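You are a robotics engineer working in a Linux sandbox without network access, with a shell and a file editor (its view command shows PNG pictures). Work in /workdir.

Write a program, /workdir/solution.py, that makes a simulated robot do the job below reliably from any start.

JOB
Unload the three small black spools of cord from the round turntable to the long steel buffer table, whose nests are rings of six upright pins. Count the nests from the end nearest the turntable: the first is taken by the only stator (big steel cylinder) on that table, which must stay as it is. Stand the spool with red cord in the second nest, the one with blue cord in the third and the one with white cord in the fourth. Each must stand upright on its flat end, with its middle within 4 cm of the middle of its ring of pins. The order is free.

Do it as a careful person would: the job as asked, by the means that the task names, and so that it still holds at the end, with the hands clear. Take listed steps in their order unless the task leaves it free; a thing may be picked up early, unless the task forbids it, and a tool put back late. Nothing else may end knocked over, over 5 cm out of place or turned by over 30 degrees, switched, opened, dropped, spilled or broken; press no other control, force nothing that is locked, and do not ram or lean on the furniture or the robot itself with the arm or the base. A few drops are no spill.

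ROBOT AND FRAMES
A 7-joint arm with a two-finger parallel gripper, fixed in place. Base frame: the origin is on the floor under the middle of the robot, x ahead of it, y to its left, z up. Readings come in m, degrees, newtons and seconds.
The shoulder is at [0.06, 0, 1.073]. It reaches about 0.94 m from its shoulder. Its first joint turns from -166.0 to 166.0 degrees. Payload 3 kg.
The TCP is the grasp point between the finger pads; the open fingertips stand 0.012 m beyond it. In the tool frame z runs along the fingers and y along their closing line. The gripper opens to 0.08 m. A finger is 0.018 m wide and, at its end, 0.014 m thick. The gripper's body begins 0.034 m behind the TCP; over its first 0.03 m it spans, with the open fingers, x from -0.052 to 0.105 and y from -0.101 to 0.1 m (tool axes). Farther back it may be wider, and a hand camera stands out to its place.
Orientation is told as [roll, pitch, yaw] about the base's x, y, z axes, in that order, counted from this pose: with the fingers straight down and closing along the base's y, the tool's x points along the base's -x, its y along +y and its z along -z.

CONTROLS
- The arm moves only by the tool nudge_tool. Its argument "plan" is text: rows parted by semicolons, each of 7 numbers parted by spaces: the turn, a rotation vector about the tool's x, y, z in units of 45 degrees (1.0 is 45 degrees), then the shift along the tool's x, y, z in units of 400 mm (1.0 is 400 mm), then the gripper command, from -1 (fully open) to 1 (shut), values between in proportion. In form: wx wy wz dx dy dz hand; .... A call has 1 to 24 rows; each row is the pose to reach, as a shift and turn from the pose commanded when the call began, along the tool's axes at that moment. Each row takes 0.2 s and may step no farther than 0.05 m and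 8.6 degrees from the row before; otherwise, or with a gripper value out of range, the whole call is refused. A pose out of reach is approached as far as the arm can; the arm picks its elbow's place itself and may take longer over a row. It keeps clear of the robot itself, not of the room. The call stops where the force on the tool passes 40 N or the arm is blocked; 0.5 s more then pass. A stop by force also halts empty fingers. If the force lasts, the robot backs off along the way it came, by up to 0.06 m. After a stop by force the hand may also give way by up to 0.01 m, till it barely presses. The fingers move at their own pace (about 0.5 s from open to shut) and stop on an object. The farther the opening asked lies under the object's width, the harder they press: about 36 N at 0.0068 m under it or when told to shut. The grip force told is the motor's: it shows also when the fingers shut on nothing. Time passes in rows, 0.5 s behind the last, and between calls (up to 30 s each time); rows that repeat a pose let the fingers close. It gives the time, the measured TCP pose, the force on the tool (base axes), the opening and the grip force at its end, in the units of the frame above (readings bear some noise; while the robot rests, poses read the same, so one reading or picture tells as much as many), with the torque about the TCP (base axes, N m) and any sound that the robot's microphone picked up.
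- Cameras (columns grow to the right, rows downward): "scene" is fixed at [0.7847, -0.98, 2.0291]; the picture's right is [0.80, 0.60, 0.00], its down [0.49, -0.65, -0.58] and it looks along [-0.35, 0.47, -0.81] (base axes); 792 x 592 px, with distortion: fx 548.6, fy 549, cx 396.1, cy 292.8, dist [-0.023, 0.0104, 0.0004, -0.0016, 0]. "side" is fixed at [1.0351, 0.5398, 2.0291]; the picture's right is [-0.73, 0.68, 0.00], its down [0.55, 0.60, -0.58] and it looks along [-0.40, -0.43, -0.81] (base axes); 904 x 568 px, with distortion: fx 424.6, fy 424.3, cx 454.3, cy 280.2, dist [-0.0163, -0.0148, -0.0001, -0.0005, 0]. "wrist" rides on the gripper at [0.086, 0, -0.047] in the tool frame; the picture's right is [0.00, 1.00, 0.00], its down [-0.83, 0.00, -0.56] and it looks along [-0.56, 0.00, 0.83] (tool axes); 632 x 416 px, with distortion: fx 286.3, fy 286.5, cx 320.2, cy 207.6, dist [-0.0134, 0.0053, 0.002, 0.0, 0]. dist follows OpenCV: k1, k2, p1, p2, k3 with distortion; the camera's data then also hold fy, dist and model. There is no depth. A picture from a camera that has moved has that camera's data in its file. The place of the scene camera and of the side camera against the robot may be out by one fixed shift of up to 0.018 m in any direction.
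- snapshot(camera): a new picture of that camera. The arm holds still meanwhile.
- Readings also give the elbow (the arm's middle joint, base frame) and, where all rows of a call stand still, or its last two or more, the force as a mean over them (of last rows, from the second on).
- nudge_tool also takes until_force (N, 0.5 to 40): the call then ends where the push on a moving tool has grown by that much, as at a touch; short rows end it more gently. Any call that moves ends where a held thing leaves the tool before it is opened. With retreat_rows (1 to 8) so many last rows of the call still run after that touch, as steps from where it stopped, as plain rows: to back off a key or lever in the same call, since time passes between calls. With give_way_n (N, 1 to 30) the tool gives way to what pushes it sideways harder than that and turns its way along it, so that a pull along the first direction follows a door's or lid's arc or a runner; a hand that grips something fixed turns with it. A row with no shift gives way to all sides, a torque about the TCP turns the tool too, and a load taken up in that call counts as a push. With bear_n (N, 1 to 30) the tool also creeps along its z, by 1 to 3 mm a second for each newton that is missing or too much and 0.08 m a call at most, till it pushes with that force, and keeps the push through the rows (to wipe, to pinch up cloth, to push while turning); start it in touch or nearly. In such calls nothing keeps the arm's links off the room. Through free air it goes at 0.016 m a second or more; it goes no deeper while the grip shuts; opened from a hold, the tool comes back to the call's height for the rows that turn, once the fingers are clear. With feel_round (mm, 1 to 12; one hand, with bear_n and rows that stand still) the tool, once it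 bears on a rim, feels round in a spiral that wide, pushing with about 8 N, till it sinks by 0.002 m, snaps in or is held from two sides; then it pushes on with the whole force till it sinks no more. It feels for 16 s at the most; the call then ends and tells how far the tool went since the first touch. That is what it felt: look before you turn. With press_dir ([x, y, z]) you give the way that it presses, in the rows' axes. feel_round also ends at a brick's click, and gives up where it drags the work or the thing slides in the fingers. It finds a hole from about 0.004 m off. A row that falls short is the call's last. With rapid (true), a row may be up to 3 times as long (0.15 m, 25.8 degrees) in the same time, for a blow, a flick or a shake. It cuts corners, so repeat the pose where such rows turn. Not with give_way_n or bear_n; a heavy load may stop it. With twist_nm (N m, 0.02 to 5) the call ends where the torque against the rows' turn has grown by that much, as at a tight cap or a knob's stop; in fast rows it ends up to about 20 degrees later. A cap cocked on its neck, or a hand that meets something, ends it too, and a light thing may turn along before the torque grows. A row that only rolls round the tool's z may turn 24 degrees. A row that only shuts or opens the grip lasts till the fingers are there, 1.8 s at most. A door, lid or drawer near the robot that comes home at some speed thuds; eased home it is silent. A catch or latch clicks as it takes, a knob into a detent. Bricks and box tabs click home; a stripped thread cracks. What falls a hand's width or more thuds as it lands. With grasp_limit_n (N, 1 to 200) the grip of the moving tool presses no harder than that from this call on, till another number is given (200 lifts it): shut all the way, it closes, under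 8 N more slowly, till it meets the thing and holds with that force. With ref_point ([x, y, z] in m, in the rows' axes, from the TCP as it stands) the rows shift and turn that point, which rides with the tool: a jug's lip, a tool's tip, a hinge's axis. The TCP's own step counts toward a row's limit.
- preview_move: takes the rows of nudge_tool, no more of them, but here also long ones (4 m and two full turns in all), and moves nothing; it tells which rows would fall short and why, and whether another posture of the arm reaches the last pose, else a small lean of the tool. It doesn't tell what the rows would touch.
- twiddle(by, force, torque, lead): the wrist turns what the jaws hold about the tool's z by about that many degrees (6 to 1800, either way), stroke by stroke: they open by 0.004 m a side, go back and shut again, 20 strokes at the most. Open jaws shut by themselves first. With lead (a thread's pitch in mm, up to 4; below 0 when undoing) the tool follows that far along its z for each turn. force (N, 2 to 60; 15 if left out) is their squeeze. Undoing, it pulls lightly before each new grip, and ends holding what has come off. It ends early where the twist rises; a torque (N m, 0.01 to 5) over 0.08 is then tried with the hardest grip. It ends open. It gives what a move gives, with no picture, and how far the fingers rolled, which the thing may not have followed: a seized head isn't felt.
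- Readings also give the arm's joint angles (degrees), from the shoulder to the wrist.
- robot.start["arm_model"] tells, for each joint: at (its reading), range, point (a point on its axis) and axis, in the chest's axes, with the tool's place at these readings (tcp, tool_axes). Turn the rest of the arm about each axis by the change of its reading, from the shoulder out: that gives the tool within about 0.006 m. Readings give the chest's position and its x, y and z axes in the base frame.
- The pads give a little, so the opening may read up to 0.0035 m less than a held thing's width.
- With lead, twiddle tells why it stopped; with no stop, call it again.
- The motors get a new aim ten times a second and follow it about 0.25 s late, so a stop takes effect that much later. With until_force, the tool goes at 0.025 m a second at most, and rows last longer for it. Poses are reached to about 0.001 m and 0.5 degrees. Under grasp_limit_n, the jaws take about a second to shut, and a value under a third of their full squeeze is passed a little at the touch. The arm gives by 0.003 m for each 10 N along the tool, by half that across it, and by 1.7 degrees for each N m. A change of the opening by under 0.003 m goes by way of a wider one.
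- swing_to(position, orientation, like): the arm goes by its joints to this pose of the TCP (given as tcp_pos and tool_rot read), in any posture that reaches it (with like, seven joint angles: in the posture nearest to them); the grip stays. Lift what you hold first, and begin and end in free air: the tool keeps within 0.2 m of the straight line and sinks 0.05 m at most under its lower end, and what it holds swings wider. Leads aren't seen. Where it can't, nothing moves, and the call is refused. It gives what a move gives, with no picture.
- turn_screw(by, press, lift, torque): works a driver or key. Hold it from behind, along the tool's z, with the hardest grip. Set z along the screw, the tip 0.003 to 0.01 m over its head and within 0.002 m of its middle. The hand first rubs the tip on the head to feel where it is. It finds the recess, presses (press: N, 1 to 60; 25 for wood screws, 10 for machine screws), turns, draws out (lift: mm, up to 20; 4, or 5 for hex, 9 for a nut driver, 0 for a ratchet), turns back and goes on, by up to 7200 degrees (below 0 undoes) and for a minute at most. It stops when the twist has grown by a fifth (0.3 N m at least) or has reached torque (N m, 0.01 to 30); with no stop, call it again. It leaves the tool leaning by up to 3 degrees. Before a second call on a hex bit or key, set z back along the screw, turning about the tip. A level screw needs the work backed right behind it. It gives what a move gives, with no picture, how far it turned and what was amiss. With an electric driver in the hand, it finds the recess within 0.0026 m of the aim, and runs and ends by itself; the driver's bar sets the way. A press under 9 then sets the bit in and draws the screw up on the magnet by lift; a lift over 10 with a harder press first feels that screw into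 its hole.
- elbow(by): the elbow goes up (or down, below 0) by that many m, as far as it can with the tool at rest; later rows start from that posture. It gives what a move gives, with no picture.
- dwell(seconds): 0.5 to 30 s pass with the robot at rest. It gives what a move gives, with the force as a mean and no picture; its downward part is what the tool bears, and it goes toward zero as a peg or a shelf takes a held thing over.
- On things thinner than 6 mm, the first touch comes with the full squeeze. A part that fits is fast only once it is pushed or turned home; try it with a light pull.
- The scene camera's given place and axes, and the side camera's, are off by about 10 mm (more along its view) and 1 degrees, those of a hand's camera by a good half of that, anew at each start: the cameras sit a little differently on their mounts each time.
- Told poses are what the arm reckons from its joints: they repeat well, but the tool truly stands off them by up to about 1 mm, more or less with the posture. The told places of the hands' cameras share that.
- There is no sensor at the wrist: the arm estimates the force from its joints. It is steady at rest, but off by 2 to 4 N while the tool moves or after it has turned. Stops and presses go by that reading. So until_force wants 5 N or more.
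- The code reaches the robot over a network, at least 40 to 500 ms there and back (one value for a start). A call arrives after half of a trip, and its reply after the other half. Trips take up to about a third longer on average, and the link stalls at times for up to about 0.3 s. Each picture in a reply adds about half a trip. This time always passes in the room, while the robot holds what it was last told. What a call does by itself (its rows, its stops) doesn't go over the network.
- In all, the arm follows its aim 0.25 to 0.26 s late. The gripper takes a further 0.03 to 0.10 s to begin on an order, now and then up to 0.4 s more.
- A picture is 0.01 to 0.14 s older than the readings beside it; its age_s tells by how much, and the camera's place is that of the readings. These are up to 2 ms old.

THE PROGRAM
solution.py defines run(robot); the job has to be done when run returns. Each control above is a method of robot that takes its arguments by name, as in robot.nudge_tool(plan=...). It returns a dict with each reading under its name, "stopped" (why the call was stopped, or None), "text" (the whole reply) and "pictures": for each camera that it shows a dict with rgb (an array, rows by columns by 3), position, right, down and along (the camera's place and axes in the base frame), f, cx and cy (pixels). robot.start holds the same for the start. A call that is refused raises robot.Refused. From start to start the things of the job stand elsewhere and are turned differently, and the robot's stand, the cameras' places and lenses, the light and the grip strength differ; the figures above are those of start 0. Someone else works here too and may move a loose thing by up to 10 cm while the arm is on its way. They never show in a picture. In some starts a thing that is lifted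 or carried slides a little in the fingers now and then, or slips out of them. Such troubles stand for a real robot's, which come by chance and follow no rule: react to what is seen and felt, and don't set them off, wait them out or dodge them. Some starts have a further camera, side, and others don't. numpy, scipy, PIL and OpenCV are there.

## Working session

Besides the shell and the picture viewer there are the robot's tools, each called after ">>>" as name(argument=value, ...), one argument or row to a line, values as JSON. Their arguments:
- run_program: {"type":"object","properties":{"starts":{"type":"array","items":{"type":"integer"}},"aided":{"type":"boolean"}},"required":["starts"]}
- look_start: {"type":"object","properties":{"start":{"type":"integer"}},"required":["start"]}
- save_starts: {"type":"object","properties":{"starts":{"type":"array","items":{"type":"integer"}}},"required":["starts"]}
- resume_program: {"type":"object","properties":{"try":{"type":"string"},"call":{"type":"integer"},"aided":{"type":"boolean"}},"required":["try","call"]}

Start 0 reads:
time_s: 0.0
tcp_pos: [0.3274, -0.4313, 1.2599]
tool_rot: [0.0, 0.0, 0.0]
ft_force: [0.0, 0.0, 0.0]
torque: [0.0, 0.0, 0.0]
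finger_gap: 0.08
grasp_force: 0.0
joint angles: [-54.1, -8.9, -3.7, 100.9, -0.6, 88.0, -57.8]
elbow: [0.0751, -0.029, 1.3979]
chest position: [0.0001, -0.0001, 1.0729]
chest axes: [[1.0, -0.0002, 0.0], [0.0002, 1.0, 0.0], [0.0, 0.0, 1.0]]
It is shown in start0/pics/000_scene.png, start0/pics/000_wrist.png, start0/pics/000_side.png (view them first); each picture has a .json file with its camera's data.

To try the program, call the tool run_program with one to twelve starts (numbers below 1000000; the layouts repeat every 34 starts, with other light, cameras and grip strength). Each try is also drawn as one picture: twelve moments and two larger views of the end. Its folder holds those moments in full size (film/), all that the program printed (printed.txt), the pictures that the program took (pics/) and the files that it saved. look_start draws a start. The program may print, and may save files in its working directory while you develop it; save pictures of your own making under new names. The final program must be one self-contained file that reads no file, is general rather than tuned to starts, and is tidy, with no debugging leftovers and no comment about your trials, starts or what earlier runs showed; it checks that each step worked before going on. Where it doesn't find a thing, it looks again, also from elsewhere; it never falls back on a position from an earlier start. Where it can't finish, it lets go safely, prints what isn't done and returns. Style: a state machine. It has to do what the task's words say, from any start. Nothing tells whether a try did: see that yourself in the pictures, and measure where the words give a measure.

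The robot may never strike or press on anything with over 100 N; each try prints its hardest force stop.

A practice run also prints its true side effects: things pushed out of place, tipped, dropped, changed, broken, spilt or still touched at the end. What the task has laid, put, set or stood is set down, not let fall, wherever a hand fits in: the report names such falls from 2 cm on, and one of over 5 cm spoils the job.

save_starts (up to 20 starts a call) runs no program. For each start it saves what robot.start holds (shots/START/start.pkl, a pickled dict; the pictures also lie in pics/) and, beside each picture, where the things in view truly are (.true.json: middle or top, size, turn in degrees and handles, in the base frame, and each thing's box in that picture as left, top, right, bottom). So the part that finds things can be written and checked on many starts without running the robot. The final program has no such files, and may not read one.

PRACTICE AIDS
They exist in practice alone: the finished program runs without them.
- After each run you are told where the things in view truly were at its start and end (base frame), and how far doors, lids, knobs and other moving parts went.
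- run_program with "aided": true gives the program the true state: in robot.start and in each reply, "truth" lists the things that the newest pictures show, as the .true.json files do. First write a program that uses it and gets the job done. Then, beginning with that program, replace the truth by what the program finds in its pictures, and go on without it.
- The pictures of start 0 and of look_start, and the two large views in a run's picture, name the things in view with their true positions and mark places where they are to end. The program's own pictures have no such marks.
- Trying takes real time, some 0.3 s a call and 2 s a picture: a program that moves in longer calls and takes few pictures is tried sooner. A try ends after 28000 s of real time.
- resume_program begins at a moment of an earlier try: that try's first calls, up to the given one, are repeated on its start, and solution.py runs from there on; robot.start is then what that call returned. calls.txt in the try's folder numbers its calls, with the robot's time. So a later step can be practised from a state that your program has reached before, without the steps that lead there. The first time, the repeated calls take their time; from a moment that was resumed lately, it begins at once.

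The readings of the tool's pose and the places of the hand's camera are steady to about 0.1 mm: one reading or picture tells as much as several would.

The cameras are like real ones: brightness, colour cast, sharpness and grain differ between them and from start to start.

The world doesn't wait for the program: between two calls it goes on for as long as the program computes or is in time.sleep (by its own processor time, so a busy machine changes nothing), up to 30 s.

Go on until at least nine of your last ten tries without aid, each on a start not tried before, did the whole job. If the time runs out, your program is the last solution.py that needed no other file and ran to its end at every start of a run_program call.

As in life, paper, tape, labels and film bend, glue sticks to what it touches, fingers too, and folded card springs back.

```bash
cd /workdir; ls -laR . | head -50; for f in start0/pics/*.json; do echo $f; cat $f; echo; done; nproc; free -g; python3 -c "import cv2, scipy, numpy; print(cv2.__version__, scipy.__version__, numpy.__version__)"; pip list 2>/dev/null
```

```text
.:
total 16
drwxr-xr-x  4 agent agent 4096 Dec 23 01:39 .
drwxr-xr-x 22 root  root  4096 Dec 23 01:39 ..
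drwxr-xr-x  2 agent agent 4096 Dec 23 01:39 pics
drwxr-xr-x  3 agent agent 4096 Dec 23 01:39 start0

./pics:
total 8
drwxr-xr-x 2 agent agent 4096 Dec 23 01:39 .
drwxr-xr-x 4 agent agent 4096 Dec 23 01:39 ..

./start0:
total 12
drwxr-xr-x 3 agent agent 4096 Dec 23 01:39 .
drwxr-xr-x 4 agent agent 4096 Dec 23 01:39 ..
drwxr-xr-x 2 agent agent 4096 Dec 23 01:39 pics

./start0/pics:
total 1804
drwxr-xr-x 2 agent agent   4096 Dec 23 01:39 .
drwxr-xr-x 3 agent agent   4096 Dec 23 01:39 ..
-rw-r--r-- 1 agent agent    272 Jan  1  1970 000_scene.json
-rw-r--r-- 1 agent agent 665562 Jan  1  1970 000_scene.png
-rw-r--r-- 1 agent agent    277 Jan  1  1970 000_side.json
-rw-r--r-- 1 agent agent 781047 Jan  1  1970 000_side.png
-rw-r--r-- 1 agent agent    271 Jan  1  1970 000_wrist.json
-rw-r--r-- 1 agent agent 373540 Jan  1  1970 000_wrist.png
start0/pics/000_scene.json
{"position": [0.7847, -0.98, 2.0291], "right": [0.7978, 0.6029, 0.0], "down": [0.489, -0.6471, -0.585], "along": [-0.3527, 0.4667, -0.8111], "f": 548.6, "cx": 396.1, "cy": 292.8, "fy": 549.0, "dist": [-0.023, 0.0104, 0.0004, -0.0016, 0], "model": "radial", "age_s": 0.088}
start0/pics/000_side.json
{"position": [1.0351, 0.5398, 2.0291], "right": [-0.7348, 0.6783, 0.0], "down": [0.5507, 0.5966, -0.5838], "along": [-0.396, -0.429, -0.8119], "f": 424.6, "cx": 454.3, "cy": 280.2, "fy": 424.3, "dist": [-0.0163, -0.0148, -0.0001, -0.0005, 0], "model": "radial", "age_s": 0.093}
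start0/pics/000_wrist.json
{"position": [0.243, -0.4318, 1.3073], "right": [-0.0008, 1.0, -0.0015], "down": [0.8268, 0.0016, 0.5625], "along": [0.5625, -0.0007, -0.8268], "f": 286.3, "cx": 320.2, "cy": 207.6, "fy": 286.5, "dist": [-0.0134, 0.0053, 0.002, 0.0, 0], "model": "radial", "age_s": 0.083}
2
               total        used        free      shared  buff/cache   available
Mem:               3           0           3           0           0           3
Swap:              0           0           0
4.12.0 1.16.1 2.3.5
```

View /workdir/start0/pics/000_scene.png

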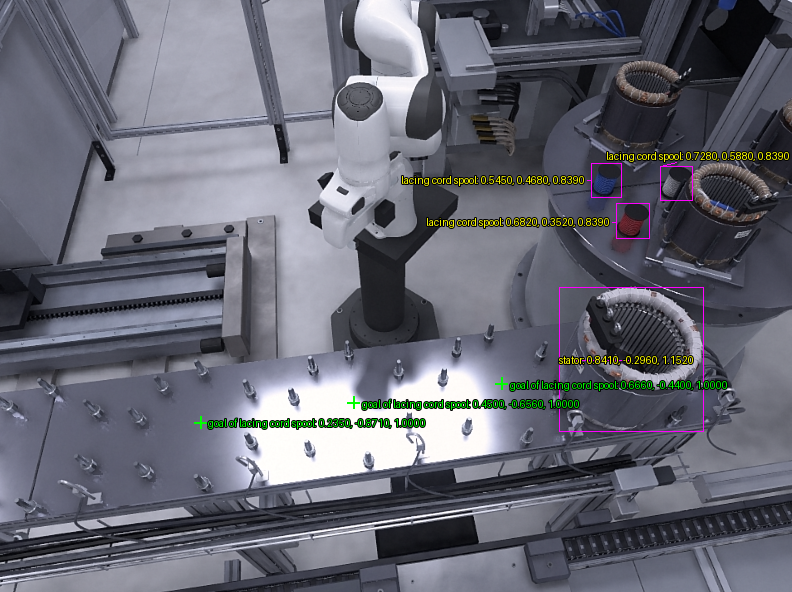

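View /workdir/start0/pics/000_wrist.png

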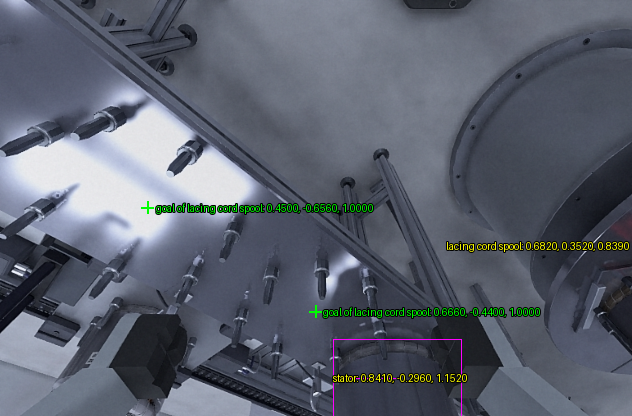

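View /workdir/start0/pics/000_side.png

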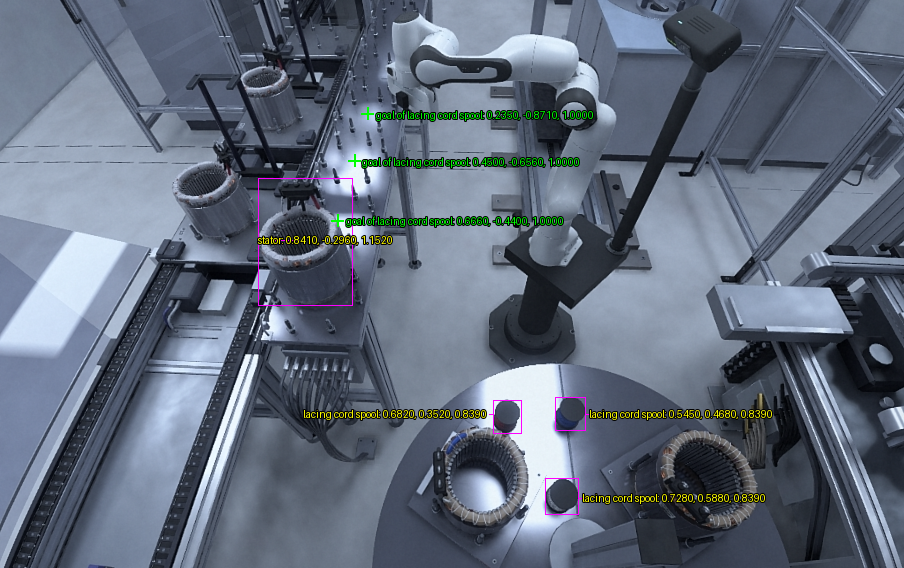

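>>> save_starts(
  starts=[0,1,2,3,4,5,6,7,8,9,10,11,12,13,14,15,16,17,18,19],
)

```text
shots/0: start.pkl, pics/000_scene.true.json, pics/000_wrist.true.json, pics/000_side.true.json
shots/1: start.pkl, pics/000_scene.true.json, pics/000_wrist.true.json, pics/000_side.true.json
shots/2: start.pkl, pics/000_scene.true.json, pics/000_wrist.true.json, pics/000_side.true.json
shots/3: start.pkl, pics/000_scene.true.json, pics/000_wrist.true.json, pics/000_side.true.json
shots/4: start.pkl, pics/000_scene.true.json, pics/000_wrist.true.json, pics/000_side.true.json
shots/5: start.pkl, pics/000_scene.true.json, pics/000_wrist.true.json, pics/000_side.true.json
shots/6: start.pkl, pics/000_scene.true.json, pics/000_wrist.true.json, pics/000_side.true.json
shots/7: start.pkl, pics/000_scene.true.json, pics/000_wrist.true.json, pics/000_side.true.json
shots/8: start.pkl, pics/000_scene.true.json, pics/000_wrist.true.json, pics/000_side.true.json
shots/9: start.pkl, pics/000_scene.true.json, pics/000_wrist.true.json, pics/000_side.true.json
shots/10: start.pkl, pics/000_scene.true.json, pics/000_wrist.true.json, pics/000_side.true.json
shots/11: start.pkl, pics/000_scene.true.json, pics/000_wrist.true.json, pics/000_side.true.json
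shots/12: start.pkl, pics/000_scene.true.json, pics/000_wrist.true.json, pics/000_side.true.json
shots/13: start.pkl, pics/000_scene.true.json, pics/000_wrist.true.json, pics/000_side.true.json
shots/14: start.pkl, pics/000_scene.true.json, pics/000_wrist.true.json, pics/000_side.true.json
shots/15: start.pkl, pics/000_scene.true.json, pics/000_wrist.true.json, pics/000_side.true.json
shots/16: start.pkl, pics/000_scene.true.json, pics/000_wrist.true.json, pics/000_side.true.json
shots/17: start.pkl, pics/000_scene.true.json, pics/000_wrist.true.json, pics/000_side.true.json
shots/18: start.pkl, pics/000_scene.true.json, pics/000_wrist.true.json, pics/000_side.true.json
shots/19: start.pkl, pics/000_scene.true.json, pics/000_wrist.true.json, pics/000_side.true.json
```

```bash
cd /workdir; ls shots/0 shots/0/pics; cat shots/0/pics/*.true.json; python3 -c "
import pickle
s=pickle.load(open('shots/0/start.pkl','rb'))
for k,v in s.items():
    if k=='pictures':
        for c,p in v.items(): print(c,{a:(b if a!='rgb' else b.shape) for a,b in p.items()})
    else: print(k,repr(v))
"
```

```text
shots/0:
pics
start.pkl

shots/0/pics:
000_scene.json
000_scene.png
000_scene.true.json
000_side.json
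000_side.png
000_side.true.json
000_wrist.json
000_wrist.png
000_wrist.true.json
{"time_s": 0.0, "things": [{"name": "lacing cord spool", "centre": [0.682, 0.352, 0.839], "size": [0.07, 0.07, 0.078], "yaw": 71.0, "tilt": 0, "foot_top_z": [0.8, 0.878], "box": [616, 203, 649, 238]}, {"name": "buffer table second nest", "top": [0.666, -0.44, 1.0], "size": [0.224, 0.224], "yaw": 45.0}, {"name": "lacing cord spool", "centre": [0.545, 0.468, 0.839], "size": [0.07, 0.07, 0.078], "yaw": 67.0, "tilt": 0, "foot_top_z": [0.8, 0.878], "box": [591, 163, 621, 197]}, {"name": "buffer table third nest", "top": [0.45, -0.656, 1.0], "size": [0.224, 0.224], "yaw": 45.0}, {"name": "lacing cord spool", "centre": [0.728, 0.588, 0.839], "size": [0.07, 0.07, 0.078], "yaw": 52.0, "tilt": 0, "foot_top_z": [0.8, 0.878], "box": [660, 166, 692, 200]}, {"name": "buffer table fourth nest", "top": [0.235, -0.871, 1.0], "size": [0.224, 0.224], "yaw": 45.0}, {"name": "stator", "centre": [0.841, -0.296, 1.152], "size": [0.215, 0.216, 0.304], "yaw": 138.0, "tilt": 0, "foot_top_z": [1.0, 1.304], "box": [559, 287, 703, 431]}]}{"time_s": 0.0, "things": [{"name": "lacing cord spool", "centre": [0.682, 0.352, 0.839], "size": [0.07, 0.07, 0.078], "yaw": 71.0, "tilt": 0, "foot_top_z": [0.8, 0.878], "box": [493, 400, 521, 433]}, {"name": "buffer table second nest", "top": [0.666, -0.44, 1.0], "size": [0.224, 0.224], "yaw": 45.0}, {"name": "lacing cord spool", "centre": [0.545, 0.468, 0.839], "size": [0.07, 0.07, 0.078], "yaw": 67.0, "tilt": 0, "foot_top_z": [0.8, 0.878], "box": [555, 397, 585, 430]}, {"name": "buffer table third nest", "top": [0.45, -0.656, 1.0], "size": [0.224, 0.224], "yaw": 45.0}, {"name": "lacing cord spool", "centre": [0.728, 0.588, 0.839], "size": [0.07, 0.07, 0.078], "yaw": 52.0, "tilt": 0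, "foot_top_z": [0.8, 0.878], "box": [545, 478, 578, 514]}, {"name": "buffer table fourth nest", "top": [0.235, -0.871, 1.0], "size": [0.224, 0.224], "yaw": 45.0}, {"name": "stator", "centre": [0.841, -0.296, 1.152], "size": [0.215, 0.216, 0.304], "yaw": 138.0, "tilt": 0, "foot_top_z": [1.0, 1.304], "box": [258, 178, 352, 305]}]}{"time_s": 0.0, "things": [{"name": "lacing cord spool", "centre": [0.682, 0.352, 0.839], "size": [0.07, 0.07, 0.078], "yaw": 71.0, "tilt": 0, "foot_top_z": [0.8, 0.878], "box": [638, 239, 644, 253]}, {"name": "buffer table second nest", "top": [0.666, -0.44, 1.0], "size": [0.224, 0.224], "yaw": 45.0}, {"name": "lacing cord spool", "centre": [0.545, 0.468, 0.839], "size": [0.07, 0.07, 0.078], "yaw": 67.0, "tilt": 0, "foot_top_z": [0.8, 0.878]}, {"name": "buffer table third nest", "top": [0.45, -0.656, 1.0], "size": [0.224, 0.224], "yaw": 45.0}, {"name": "lacing cord spool", "centre": [0.728, 0.588, 0.839], "size": [0.07, 0.07, 0.078], "yaw": 52.0, "tilt": 0, "foot_top_z": [0.8, 0.878]}, {"name": "buffer table fourth nest", "top": [0.235, -0.871, 1.0], "size": [0.224, 0.224], "yaw": 45.0}, {"name": "stator", "centre": [0.841, -0.296, 1.152], "size": [0.215, 0.216, 0.304], "yaw": 138.0, "tilt": 0, "foot_top_z": [1.0, 1.304], "box": [333, 339, 461, 422]}]}stopped None
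text 'time_s: 0.0\ntcp_pos: [0.3274, -0.4313, 1.2599]\ntool_rot: [0.0, 0.0, 0.0]\nft_force: [0.0, 0.0, 0.0]\ntorque: [0.0, 0.0, 0.0]\nfinger_gap: 0.08\ngrasp_force: 0.0\njoint angles: [-54.1, -8.9, -3.7, 100.9, -0.6, 88.0, -57.8]\nelbow: [0.0751, -0.029, 1.3979]\nchest position: [0.0001, -0.0001, 1.0729]\nchest axes: [[1.0, -0.0002, 0.0], [0.0002, 1.0, 0.0], [0.0, 0.0, 1.0]]'
time_s 0.0
tcp_pos [0.3274, -0.4313, 1.2599]
tool_rot [0.0, 0.0, 0.0]
ft_force [0.0, 0.0, 0.0]
torque [0.0, 0.0, 0.0]
finger_gap 0.08
grasp_force 0.0
joint angles [-54.1, -8.9, -3.7, 100.9, -0.6, 88.0, -57.8]
elbow [0.0751, -0.029, 1.3979]
chest position [0.0001, -0.0001, 1.0729]
chest axes [[1.0, -0.0002, 0.0], [0.0002, 1.0, 0.0], [0.0, 0.0, 1.0]]
scene {'position': array([ 0.7847, -0.98  ,  2.0291]), 'right': array([0.7978, 0.6029, 0.    ]), 'down': array([ 0.489 , -0.6471, -0.585 ]), 'along': array([-0.3527,  0.4667, -0.8111]), 'f': 548.6, 'cx': 396.1, 'cy': 292.8, 'fy': 549.0, 'dist': array([-0.023 ,  0.0104,  0.0004, -0.0016,  0.    ]), 'model': 'radial', 'age_s': 0.088, 'rgb': (592, 792, 3)}
wrist {'position': array([ 0.243 , -0.4318,  1.3073]), 'right': array([-8.0e-04,  1.0e+00, -1.5e-03]), 'down': array([0.8268, 0.0016, 0.5625]), 'along': array([ 5.625e-01, -7.000e-04, -8.268e-01]), 'f': 286.3, 'cx': 320.2, 'cy': 207.6, 'fy': 286.5, 'dist': array([-0.0134,  0.0053,  0.002 ,  0.    ,  0.    ]), 'model': 'radial', 'age_s': 0.083, 'rgb': (416, 632, 3)}
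side {'position': array([1.0351, 0.5398, 2.0291]), 'right': array([-0.7348,  0.6783,  0.    ]), 'down': array([ 0.5507,  0.5966, -0.5838]), 'along': array([-0.396 , -0.429 , -0.8119]), 'f': 424.6, 'cx': 454.3, 'cy': 280.2, 'fy': 424.3, 'dist': array([-0.0163, -0.0148, -0.0001, -0.0005,  0.    ]), 'model': 'radial', 'age_s': 0.093, 'rgb': (568, 904, 3)}
arm_model {'at': [-54.15, -8.9, -3.66, 100.88, -0.58, 87.97, -57.79], 'range': [[-164.0, 164.0], [-99.0, 99.0], [-164.0, 164.0], [6.0, 174.0], [-164.0, 164.0], [-33.0, 179.0], [-209.0, 119.0]], 'point': [[0.06, 0.0, 0.0], [0.06, 0.0, 0.0], [0.0314, 0.0396, 0.3122], [0.0747, -0.0294, 0.3249], [0.2804, -0.3568, 0.394], [0.2804, -0.3568, 0.394], [0.3274, -0.4313, 0.287]], 'axis': [[0.0, 0.0, 1.0], [0.8105, 0.5857, 0.0], [-0.0906, 0.1254, 0.988], [0.8458, 0.5334, 0.0099], [0.5334, -0.8452, -0.0349], [0.8457, 0.5337, -0.0002], [0.0001, -0.0006, -1.0]], 'slides': [False, False, False, False, False, False, False], 'tcp': [0.3274, -0.4313, 0.187], 'tool_axes': [[-1.0, -0.0008, -0.0001], [-0.0008, 1.0, -0.0006], [0.0001, -0.0006, -1.0]]}
```

```bash
cd /workdir; cat > dump.py <<'E'
import pickle,json,glob,sys,numpy as np
for i in sorted(int(p.split('/')[1]) for p in glob.glob('shots/*')):
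    s=pickle.load(open(f'shots/{i}/start.pkl','rb'))
    t=json.load(open(f'shots/{i}/pics/000_scene.true.json'))['things']
    print(i,s['tcp_pos'],s['tool_rot'],s['chest position'],s['joint angles'],{c:(p['rgb'].shape[:2],p['f'],np.round(p['position'],2).tolist()) for c,p in s['pictures'].items()})
    for x in t: print('    ',x['name'],x.get('centre',x.get('top')),x['size'],x['yaw'], 'r=%.3f'%np.hypot(x.get('centre',x.get('top'))[0]-.06,x.get('centre',x.get('top'))[1]))
E
python3 dump.py
```

```text
0 [0.3274, -0.4313, 1.2599] [0.0, 0.0, 0.0] [0.0001, -0.0001, 1.0729] [-54.1, -8.9, -3.7, 100.9, -0.6, 88.0, -57.8] {'scene': ((592, 792), 548.6, [0.78, -0.98, 2.03]), 'wrist': ((416, 632), 286.3, [0.24, -0.43, 1.31]), 'side': ((568, 904), 424.6, [1.04, 0.54, 2.03])}
     lacing cord spool [0.682, 0.352, 0.839] [0.07, 0.07, 0.078] 71.0 r=0.715
     buffer table second nest [0.666, -0.44, 1.0] [0.224, 0.224] 45.0 r=0.749
     lacing cord spool [0.545, 0.468, 0.839] [0.07, 0.07, 0.078] 67.0 r=0.674
     buffer table third nest [0.45, -0.656, 1.0] [0.224, 0.224] 45.0 r=0.763
     lacing cord spool [0.728, 0.588, 0.839] [0.07, 0.07, 0.078] 52.0 r=0.890
     buffer table fourth nest [0.235, -0.871, 1.0] [0.224, 0.224] 45.0 r=0.888
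     stator [0.841, -0.296, 1.152] [0.215, 0.216, 0.304] 138.0 r=0.835
1 [0.3282, -0.1913, 1.2164] [-0.1, 0.0, 0.0] [0.0001, -0.0001, 1.0731] [-19.8, -42.4, -10.8, 134.8, -7.3, 87.0, -27.4] {'scene': ((592, 792), 503.6, [0.74, -0.66, 2.11]), 'wrist': ((416, 632), 286.3, [0.24, -0.19, 1.26]), 'side': ((568, 904), 580.8, [1.05, -0.07, 2.06])}
     lacing cord spool [0.379, 0.484, 0.839] [0.07, 0.07, 0.078] 161.0 r=0.580
     buffer table second nest [0.454, -0.369, 1.0] [0.224, 0.224] 45.0 r=0.540
     lacing cord spool [0.223, 0.499, 0.839] [0.07, 0.07, 0.078] -153.0 r=0.525
     buffer table third nest [0.238, -0.585, 1.0] [0.224, 0.224] 45.0 r=0.611
     lacing cord spool [0.477, 0.664, 0.839] [0.07, 0.07, 0.078] -179.0 r=0.784
     buffer table fourth nest [0.023, -0.8, 1.0] [0.224, 0.224] 45.0 r=0.801
     stator [0.669, -0.153, 1.152] [0.215, 0.216, 0.304] 33.0 r=0.628
2 [0.4638, 0.2561, 1.1929] [0.0, 0.0, 0.0] [0.0, 0.0, 1.0731] [30.6, -15.1, 1.6, 117.2, 0.4, 77.9, 32.0] {'scene': ((592, 792), 356.7, [0.48, 0.71, 2.16]), 'wrist': ((416, 632), 286.3, [0.38, 0.26, 1.24]), 'side': ((568, 904), 518.5, [0.97, 0.32, 2.13])}
     lacing cord spool [0.484, 0.491, 0.839] [0.07, 0.07, 0.078] 157.0 r=0.649
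     buffer table second nest [0.454, -0.298, 1.0] [0.224, 0.224] 45.0 r=0.494
     lacing cord spool [0.218, 0.566, 0.839] [0.07, 0.07, 0.078] -164.0 r=0.588
     buffer table third nest [0.238, -0.514, 1.0] [0.224, 0.224] 45.0 r=0.544
     lacing cord spool [0.467, 0.753, 0.839] [0.07, 0.07, 0.078] -95.0 r=0.856
     buffer table fourth nest [0.023, -0.73, 1.0] [0.224, 0.224] 45.0 r=0.731
     stator [0.718, -0.195, 1.152] [0.215, 0.216, 0.304] 61.0 r=0.686
3 [0.4278, 0.0499, 1.2065] [0.0, 0.0, -0.1] [-0.0001, -0.0001, 1.0731] [1.5, -34.1, 4.7, 131.4, 2.7, 82.7, 5.2] {'scene': ((592, 792), 489.3, [0.97, -0.7, 1.93]), 'wrist': ((416, 632), 286.3, [0.34, 0.05, 1.25]), 'side': ((568, 904), 420.3, [0.91, 0.72, 1.92])}
     lacing cord spool [0.477, 0.577, 0.839] [0.07, 0.07, 0.078] 80.0 r=0.712
     buffer table second nest [0.525, -0.298, 1.0] [0.224, 0.224] 45.0 r=0.552
     lacing cord spool [0.216, 0.629, 0.839] [0.07, 0.07, 0.078] 137.0 r=0.648
     buffer table third nest [0.309, -0.514, 1.0] [0.224, 0.224] 45.0 r=0.571
     lacing cord spool [0.537, 0.734, 0.839] [0.07, 0.07, 0.078] -79.0 r=0.875
     buffer table fourth nest [0.093, -0.73, 1.0] [0.224, 0.224] 45.0 r=0.731
     stator [0.772, -0.146, 1.152] [0.215, 0.216, 0.304] 176.0 r=0.727
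4 [0.4671, 0.0617, 1.2279] [0.0, -0.1, 0.0] [0.0001, -0.0, 1.073] [4.1, -26.5, 3.5, 122.4, 1.5, 84.0, 7.1] {'scene': ((592, 792), 424.7, [0.09, -1.08, 1.92]), 'wrist': ((416, 632), 286.3, [0.38, 0.06, 1.28]), 'side': ((568, 904), 473.1, [1.13, 0.56, 1.85])}
     lacing cord spool [0.502, 0.488, 0.839] [0.07, 0.07, 0.078] 45.0 r=0.658
     buffer table second nest [0.525, -0.369, 1.0] [0.224, 0.224] 45.0 r=0.594
     lacing cord spool [0.401, 0.549, 0.839] [0.07, 0.07, 0.078] -160.0 r=0.646
     buffer table third nest [0.309, -0.585, 1.0] [0.224, 0.224] 45.0 r=0.636
     lacing cord spool [0.617, 0.667, 0.839] [0.07, 0.07, 0.078] -136.0 r=0.869
     buffer table fourth nest [0.093, -0.8, 1.0] [0.224, 0.224] 45.0 r=0.801
     stator [0.726, -0.065, 1.152] [0.215, 0.216, 0.304] -118.0 r=0.669
5 [0.4067, 0.2645, 1.2059] [0.0, -0.1, 0.0] [0.0001, -0.0001, 1.0729] [35.2, -22.5, 1.8, 122.2, 0.7, 80.2, 36.7] {'scene': ((592, 792), 503.2, [1.0, -0.0, 2.02]), 'wrist': ((416, 632), 286.3, [0.32, 0.26, 1.25]), 'side': ((568, 904), 442.8, [0.78, 0.63, 2.01])}
     lacing cord spool [0.517, 0.595, 0.839] [0.07, 0.07, 0.078] 133.0 r=0.750
     buffer table second nest [0.489, -0.192, 1.0] [0.224, 0.224] 45.0 r=0.470
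     lacing cord spool [0.255, 0.785, 0.839] [0.07, 0.07, 0.078] 20.0 r=0.809
     buffer table third nest [0.274, -0.408, 1.0] [0.224, 0.224] 45.0 r=0.461
     lacing cord spool [0.402, 0.788, 0.839] [0.07, 0.07, 0.078] -54.0 r=0.859
     buffer table fourth nest [0.058, -0.624, 1.0] [0.224, 0.224] 45.0 r=0.624
     stator [0.61, 0.09, 1.152] [0.215, 0.216, 0.304] 28.0 r=0.557
6 [0.3023, 0.3075, 1.2708] [0.1, 0.1, -0.1] [0.0001, 0.0001, 1.0729] [46.9, -28.8, 3.5, 117.9, 1.8, 90.8, 50.1] {'scene': ((592, 792), 516.1, [0.9, 0.12, 2.12]), 'wrist': ((416, 632), 286.3, [0.22, 0.31, 1.32]), 'side': ((568, 904), 402.0, [0.33, 0.86, 2.12])}
     lacing cord spool [0.411, 0.514, 0.839] [0.07, 0.07, 0.078] 89.0 r=0.622
     buffer table second nest [0.419, -0.263, 1.0] [0.224, 0.224] 45.0 r=0.445
     lacing cord spool [0.084, 0.781, 0.839] [0.07, 0.07, 0.078] 120.0 r=0.781
     buffer table third nest [0.203, -0.479, 1.0] [0.224, 0.224] 45.0 r=0.500
     lacing cord spool [0.435, 0.776, 0.839] [0.07, 0.07, 0.078] -156.0 r=0.862
     buffer table fourth nest [-0.013, -0.694, 1.0] [0.224, 0.224] 45.0 r=0.698
     stator [0.634, -0.047, 1.152] [0.215, 0.216, 0.304] 33.0 r=0.576
7 [0.3992, 0.3336, 1.2251] [0.0, 0.0, 0.0] [-0.0001, 0.0, 1.0729] [42.6, -15.3, 1.7, 112.6, 0.4, 82.6, 44.2] {'scene': ((592, 792), 437.6, [0.84, 0.82, 1.79]), 'wrist': ((416, 632), 286.3, [0.31, 0.33, 1.27]), 'side': ((568, 904), 579.8, [1.09, 0.07, 1.92])}
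     lacing cord spool [0.501, 0.516, 0.839] [0.07, 0.07, 0.078] 19.0 r=0.679
     buffer table second nest [0.489, -0.263, 1.0] [0.224, 0.224] 45.0 r=0.503
     lacing cord spool [0.211, 0.744, 0.839] [0.07, 0.07, 0.078] 49.0 r=0.759
     buffer table third nest [0.274, -0.479, 1.0] [0.224, 0.224] 45.0 r=0.525
     lacing cord spool [0.434, 0.726, 0.839] [0.07, 0.07, 0.078] 43.0 r=0.817
     buffer table fourth nest [0.058, -0.694, 1.0] [0.224, 0.224] 45.0 r=0.694
     stator [0.689, 0.031, 1.152] [0.215, 0.216, 0.304] -133.0 r=0.630
8 [0.3012, 0.2727, 1.2197] [0.0, 0.0, 0.0] [-0.0001, -0.0001, 1.073] [42.8, -35.2, 4.1, 130.2, 2.4, 84.9, 46.0] {'scene': ((592, 792), 402.7, [0.85, 0.68, 2.0]), 'wrist': ((416, 632), 286.3, [0.21, 0.27, 1.27]), 'side': ((568, 904), 533.7, [0.98, -0.37, 2.0])}
     lacing cord spool [0.429, 0.686, 0.839] [0.07, 0.07, 0.078] 136.0 r=0.779
     buffer table second nest [0.454, -0.228, 1.0] [0.224, 0.224] 45.0 r=0.455
     lacing cord spool [0.151, 0.793, 0.839] [0.07, 0.07, 0.078] -78.0 r=0.798
     buffer table third nest [0.238, -0.443, 1.0] [0.224, 0.224] 45.0 r=0.477
     lacing cord spool [0.478, 0.803, 0.839] [0.07, 0.07, 0.078] 162.0 r=0.905
     buffer table fourth nest [0.023, -0.659, 1.0] [0.224, 0.224] 45.0 r=0.660
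     stator [0.632, -0.078, 1.152] [0.215, 0.216, 0.304] -100.0 r=0.577
9 [0.2428, 0.322, 1.2036] [0.0, -0.1, 0.1] [-0.0, -0.0001, 1.0731] [68.4, -34.4, -6.0, 131.9, -3.5, 82.3, 63.8] {'scene': ((592, 792), 403.1, [0.75, 0.63, 2.04]), 'wrist': ((416, 632), 286.3, [0.16, 0.32, 1.25]), 'side': ((568, 904), 585.1, [1.02, -0.35, 1.94])}
     lacing cord spool [0.369, 0.591, 0.839] [0.07, 0.07, 0.078] -108.0 r=0.667
     buffer table second nest [0.454, -0.157, 1.0] [0.224, 0.224] 45.0 r=0.424
     lacing cord spool [0.232, 0.672, 0.839] [0.07, 0.07, 0.078] -165.0 r=0.694
     buffer table third nest [0.238, -0.373, 1.0] [0.224, 0.224] 45.0 r=0.413
     lacing cord spool [0.38, 0.78, 0.839] [0.07, 0.07, 0.078] -148.0 r=0.843
     buffer table fourth nest [0.023, -0.588, 1.0] [0.224, 0.224] 45.0 r=0.589
     stator [0.669, 0.059, 1.152] [0.215, 0.216, 0.304] 33.0 r=0.612
10 [0.3995, -0.1137, 1.238] [0.0, 0.1, -0.1] [0.0, 0.0, 1.0731] [-10.2, -35.8, -5.8, 127.8, -3.4, 88.0, -14.8] {'scene': ((592, 792), 501.3, [1.14, 0.23, 1.86]), 'wrist': ((416, 632), 286.3, [0.32, -0.11, 1.29]), 'side': ((568, 904), 514.8, [0.26, -0.98, 1.85])}
     lacing cord spool [0.359, 0.643, 0.839] [0.07, 0.07, 0.078] -77.0 r=0.709
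     buffer table second nest [0.454, -0.228, 1.0] [0.224, 0.224] 45.0 r=0.455
     lacing cord spool [0.137, 0.804, 0.839] [0.07, 0.07, 0.078] 101.0 r=0.808
     buffer table third nest [0.238, -0.443, 1.0] [0.224, 0.224] 45.0 r=0.477
     lacing cord spool [0.432, 0.782, 0.839] [0.07, 0.07, 0.078] -81.0 r=0.866
     buffer table fourth nest [0.022, -0.659, 1.0] [0.224, 0.224] 45.0 r=0.660
     stator [0.669, -0.012, 1.152] [0.215, 0.216, 0.304] 33.0 r=0.609
11 [0.379, -0.2448, 1.2873] [-0.1, 0.1, 0.1] [0.0001, -0.0001, 1.073] [-25.6, -26.5, -8.6, 113.3, -4.0, 93.0, -33.6] {'scene': ((592, 792), 499.2, [1.02, -0.71, 1.85]), 'wrist': ((416, 632), 286.3, [0.29, -0.24, 1.33]), 'side': ((568, 904), 519.9, [1.09, 0.5, 1.85])}
     lacing cord spool [0.451, 0.399, 0.839] [0.07, 0.07, 0.078] 157.0 r=0.559
     buffer table second nest [0.454, -0.369, 1.0] [0.224, 0.224] 45.0 r=0.540
     lacing cord spool [0.206, 0.499, 0.839] [0.07, 0.07, 0.078] -32.0 r=0.520
     buffer table third nest [0.238, -0.585, 1.0] [0.224, 0.224] 45.0 r=0.611
     lacing cord spool [0.481, 0.653, 0.839] [0.07, 0.07, 0.078] 4.0 r=0.777
     buffer table fourth nest [0.023, -0.8, 1.0] [0.224, 0.224] 45.0 r=0.801
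     stator [0.669, -0.153, 1.152] [0.215, 0.216, 0.304] 33.0 r=0.628
12 [0.4104, -0.2584, 1.2822] [0.0, 0.0, 0.0] [-0.0, 0.0, 1.0731] [-23.7, -21.1, -9.9, 109.4, -3.6, 91.4, -33.1] {'scene': ((592, 792), 499.3, [0.72, -0.67, 2.08]), 'wrist': ((416, 632), 286.3, [0.32, -0.26, 1.33]), 'side': ((568, 904), 492.0, [-0.35, 0.53, 2.13])}
     lacing cord spool [0.431, 0.559, 0.839] [0.07, 0.07, 0.078] 45.0 r=0.671
     buffer table second nest [0.454, -0.298, 1.0] [0.224, 0.224] 45.0 r=0.494
     lacing cord spool [0.242, 0.667, 0.839] [0.07, 0.07, 0.078] -36.0 r=0.691
     buffer table third nest [0.238, -0.514, 1.0] [0.224, 0.224] 45.0 r=0.544
     lacing cord spool [0.468, 0.718, 0.839] [0.07, 0.07, 0.078] 47.0 r=0.826
     buffer table fourth nest [0.022, -0.73, 1.0] [0.224, 0.224] 45.0 r=0.731
     stator [0.725, -0.183, 1.152] [0.215, 0.216, 0.304] -132.0 r=0.690
13 [0.4759, -0.0924, 1.2278] [-0.3, 0.3, 0.2] [0.0, -0.0001, 1.0729] [-8.2, -23.8, -3.3, 120.1, -1.7, 84.0, -11.2] {'scene': ((592, 792), 448.4, [-0.06, -0.99, 1.94]), 'wrist': ((416, 632), 286.3, [0.39, -0.09, 1.28]), 'side': ((568, 904), 709.9, [1.19, -0.73, 2.17])}
     lacing cord spool [0.477, 0.505, 0.839] [0.07, 0.07, 0.078] 51.0 r=0.655
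     buffer table second nest [0.454, -0.298, 1.0] [0.224, 0.224] 45.0 r=0.494
     lacing cord spool [0.192, 0.612, 0.839] [0.07, 0.07, 0.078] 83.0 r=0.626
     buffer table third nest [0.238, -0.514, 1.0] [0.224, 0.224] 45.0 r=0.544
     lacing cord spool [0.45, 0.779, 0.839] [0.07, 0.07, 0.078] 135.0 r=0.871
     buffer table fourth nest [0.023, -0.73, 1.0] [0.224, 0.224] 45.0 r=0.731
     stator [0.631, -0.155, 1.152] [0.215, 0.216, 0.304] 36.0 r=0.592
14 [0.478, 0.2579, 1.2745] [0.0, 0.0, -0.1] [-0.0002, 0.0001, 1.0729] [29.1, -11.3, 2.3, 101.3, 0.5, 89.9, 31.4] {'scene': ((592, 792), 511.1, [0.82, 0.35, 2.09]), 'wrist': ((416, 632), 286.3, [0.39, 0.26, 1.32]), 'side': ((568, 904), 488.7, [0.84, -0.67, 1.86])}
     lacing cord spool [0.428, 0.5, 0.839] [0.07, 0.07, 0.078] 170.0 r=0.621
     buffer table second nest [0.454, -0.228, 1.0] [0.224, 0.224] 45.0 r=0.455
     lacing cord spool [0.149, 0.732, 0.839] [0.07, 0.07, 0.078] 169.0 r=0.737
     buffer table third nest [0.238, -0.443, 1.0] [0.224, 0.224] 45.0 r=0.477
     lacing cord spool [0.404, 0.766, 0.839] [0.07, 0.07, 0.078] -52.0 r=0.840
     buffer table fourth nest [0.022, -0.659, 1.0] [0.224, 0.224] 45.0 r=0.660
     stator [0.719, 0.054, 1.152] [0.215, 0.216, 0.304] -86.0 r=0.661
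15 [0.4549, 0.1856, 1.2149] [0.0, 0.0, 0.0] [-0.0, 0.0002, 1.0731] [21.8, -22.3, 2.7, 120.7, 1.1, 81.6, 24.3] {'scene': ((592, 792), 486.3, [0.55, -0.88, 1.95]), 'wrist': ((416, 632), 286.3, [0.37, 0.18, 1.26]), 'side': ((568, 904), 579.1, [1.08, 0.03, 1.95])}
     lacing cord spool [0.398, 0.494, 0.839] [0.07, 0.07, 0.078] -94.0 r=0.599
     buffer table second nest [0.454, -0.298, 1.0] [0.224, 0.224] 45.0 r=0.494
     lacing cord spool [0.217, 0.556, 0.839] [0.07, 0.07, 0.078] 8.0 r=0.578
     buffer table third nest [0.238, -0.514, 1.0] [0.224, 0.224] 45.0 r=0.544
     lacing cord spool [0.438, 0.694, 0.839] [0.07, 0.07, 0.078] 114.0 r=0.790
     buffer table fourth nest [0.023, -0.73, 1.0] [0.224, 0.224] 45.0 r=0.731
     stator [0.595, -0.11, 1.152] [0.215, 0.216, 0.304] -74.0 r=0.546
16 [0.2862, 0.405, 1.2535] [-0.1, 0.0, -0.1] [0.0001, 0.0001, 1.073] [58.4, -16.7, 2.1, 109.9, 0.5, 86.9, 60.4] {'scene': ((592, 792), 434.5, [0.4, -0.93, 1.91]), 'wrist': ((416, 632), 286.3, [0.2, 0.4, 1.3]), 'side': ((568, 904), 580.6, [1.04, 0.37, 1.91])}
     lacing cord spool [0.454, 0.472, 0.839] [0.07, 0.07, 0.078] 45.0 r=0.615
     buffer table second nest [0.419, -0.263, 1.0] [0.224, 0.224] 45.0 r=0.445
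     lacing cord spool [0.147, 0.757, 0.839] [0.07, 0.07, 0.078] -23.0 r=0.762
     buffer table third nest [0.203, -0.479, 1.0] [0.224, 0.224] 45.0 r=0.500
     lacing cord spool [0.433, 0.771, 0.839] [0.07, 0.07, 0.078] -40.0 r=0.856
     buffer table fourth nest [-0.013, -0.694, 1.0] [0.224, 0.224] 45.0 r=0.698
     stator [0.701, 0.039, 1.152] [0.215, 0.216, 0.304] 33.0 r=0.642
17 [0.3627, -0.2062, 1.2048] [0.0, 0.0, 0.0] [0.0001, -0.0002, 1.0731] [-26.8, -35.1, -5.6, 132.2, -3.2, 82.8, -31.0] {'scene': ((592, 792), 497.3, [0.91, -0.65, 2.07]), 'wrist': ((416, 632), 286.3, [0.28, -0.21, 1.25]), 'side': ((568, 904), 755.9, [0.81, -1.27, 2.09])}
     lacing cord spool [0.466, 0.504, 0.839] [0.07, 0.07, 0.078] 13.0 r=0.647
     buffer table second nest [0.525, -0.369, 1.0] [0.224, 0.224] 45.0 r=0.594
     lacing cord spool [0.282, 0.513, 0.839] [0.07, 0.07, 0.078] 43.0 r=0.559
     buffer table third nest [0.309, -0.585, 1.0] [0.224, 0.224] 45.0 r=0.636
     lacing cord spool [0.578, 0.681, 0.839] [0.07, 0.07, 0.078] -6.0 r=0.856
     buffer table fourth nest [0.093, -0.8, 1.0] [0.224, 0.224] 45.0 r=0.801
     stator [0.658, -0.186, 1.152] [0.215, 0.216, 0.304] -84.0 r=0.626
18 [0.2871, 0.4047, 1.2695] [0.0, -0.1, 0.0] [-0.0002, -0.0001, 1.0731] [58.2, -16.3, 2.1, 107.1, 0.5, 89.1, 60.2] {'scene': ((592, 792), 363.3, [0.51, 0.71, 2.13]), 'wrist': ((416, 632), 286.3, [0.2, 0.4, 1.32]), 'side': ((568, 904), 728.8, [1.42, -0.58, 2.01])}
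     lacing cord spool [0.513, 0.611, 0.839] [0.07, 0.07, 0.078] -122.0 r=0.761
     buffer table second nest [0.525, -0.228, 1.0] [0.224, 0.224] 45.0 r=0.518
     lacing cord spool [0.232, 0.82, 0.839] [0.07, 0.07, 0.078] 115.0 r=0.838
     buffer table third nest [0.309, -0.443, 1.0] [0.224, 0.224] 45.0 r=0.508
     lacing cord spool [0.438, 0.743, 0.839] [0.07, 0.07, 0.078] -171.0 r=0.834
     buffer table fourth nest [0.093, -0.659, 1.0] [0.224, 0.224] 45.0 r=0.660
     stator [0.783, -0.093, 1.152] [0.215, 0.216, 0.304] 103.0 r=0.729
19 [0.2773, -0.2949, 1.2679] [0.0, 0.0, 0.0] [-0.0001, 0.0002, 1.0729] [-25.4, -35.8, -19.1, 121.4, -11.1, 92.9, -41.7] {'scene': ((592, 792), 441.2, [0.98, 0.45, 2.06]), 'wrist': ((416, 632), 286.3, [0.19, -0.3, 1.31]), 'side': ((568, 904), 593.2, [0.75, -0.8, 2.06])}
     lacing cord spool [0.564, 0.401, 0.839] [0.07, 0.07, 0.078] -132.0 r=0.644
     buffer table second nest [0.525, -0.369, 1.0] [0.224, 0.224] 45.0 r=0.594
     lacing cord spool [0.316, 0.523, 0.839] [0.07, 0.07, 0.078] -142.0 r=0.582
     buffer table third nest [0.309, -0.585, 1.0] [0.224, 0.224] 45.0 r=0.636
     lacing cord spool [0.544, 0.699, 0.839] [0.07, 0.07, 0.078] 34.0 r=0.850
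     buffer table fourth nest [0.093, -0.8, 1.0] [0.224, 0.224] 45.0 r=0.801
     stator [0.698, -0.233, 1.152] [0.215, 0.216, 0.304] -41.0 r=0.679
```

```bash
cd /workdir; cat > mont.py <<'E'
import cv2,sys,numpy as np
def mont(files,out,cols=3,w=640,h=480):
    ims=[]
    for f in files:
        im=cv2.imread(f) if isinstance(f,str) else f
        s=min(w/im.shape[1],h/im.shape[0]); im=cv2.resize(im,None,fx=s,fy=s,interpolation=cv2.INTER_AREA if s<1 else cv2.INTER_CUBIC)
        c=np.zeros((h,w,3),np.uint8); c[:min(h,im.shape[0]),:min(w,im.shape[1])]=im[:h,:w]
        if isinstance(f,str): cv2.putText(c,f[-34:],(3,14),0,.45,(0,255,255),1)
        ims.append(c)
    while len(ims)%cols: ims.append(np.zeros((h,w,3),np.uint8))
    cv2.imwrite(out,np.vstack([np.hstack(ims[i:i+cols]) for i in range(0,len(ims),cols)]))
if __name__=='__main__':
    mont(sys.argv[3:],sys.argv[1],int(sys.argv[2]))
E
mkdir -p v; python3 mont.py v/m1.png 3 shots/{1,2,3,4,5,6,7,8,9}/pics/000_scene.png;  python3 mont.py v/m2.png 3 shots/{1,2,3,4,5,6,7,8,9}/pics/000_side.png; python3 mont.py v/m3.png 3 shots/{1,2,3,4,5,6,7,8,9}/pics/000_wrist.png
```

```text
(no output)
```

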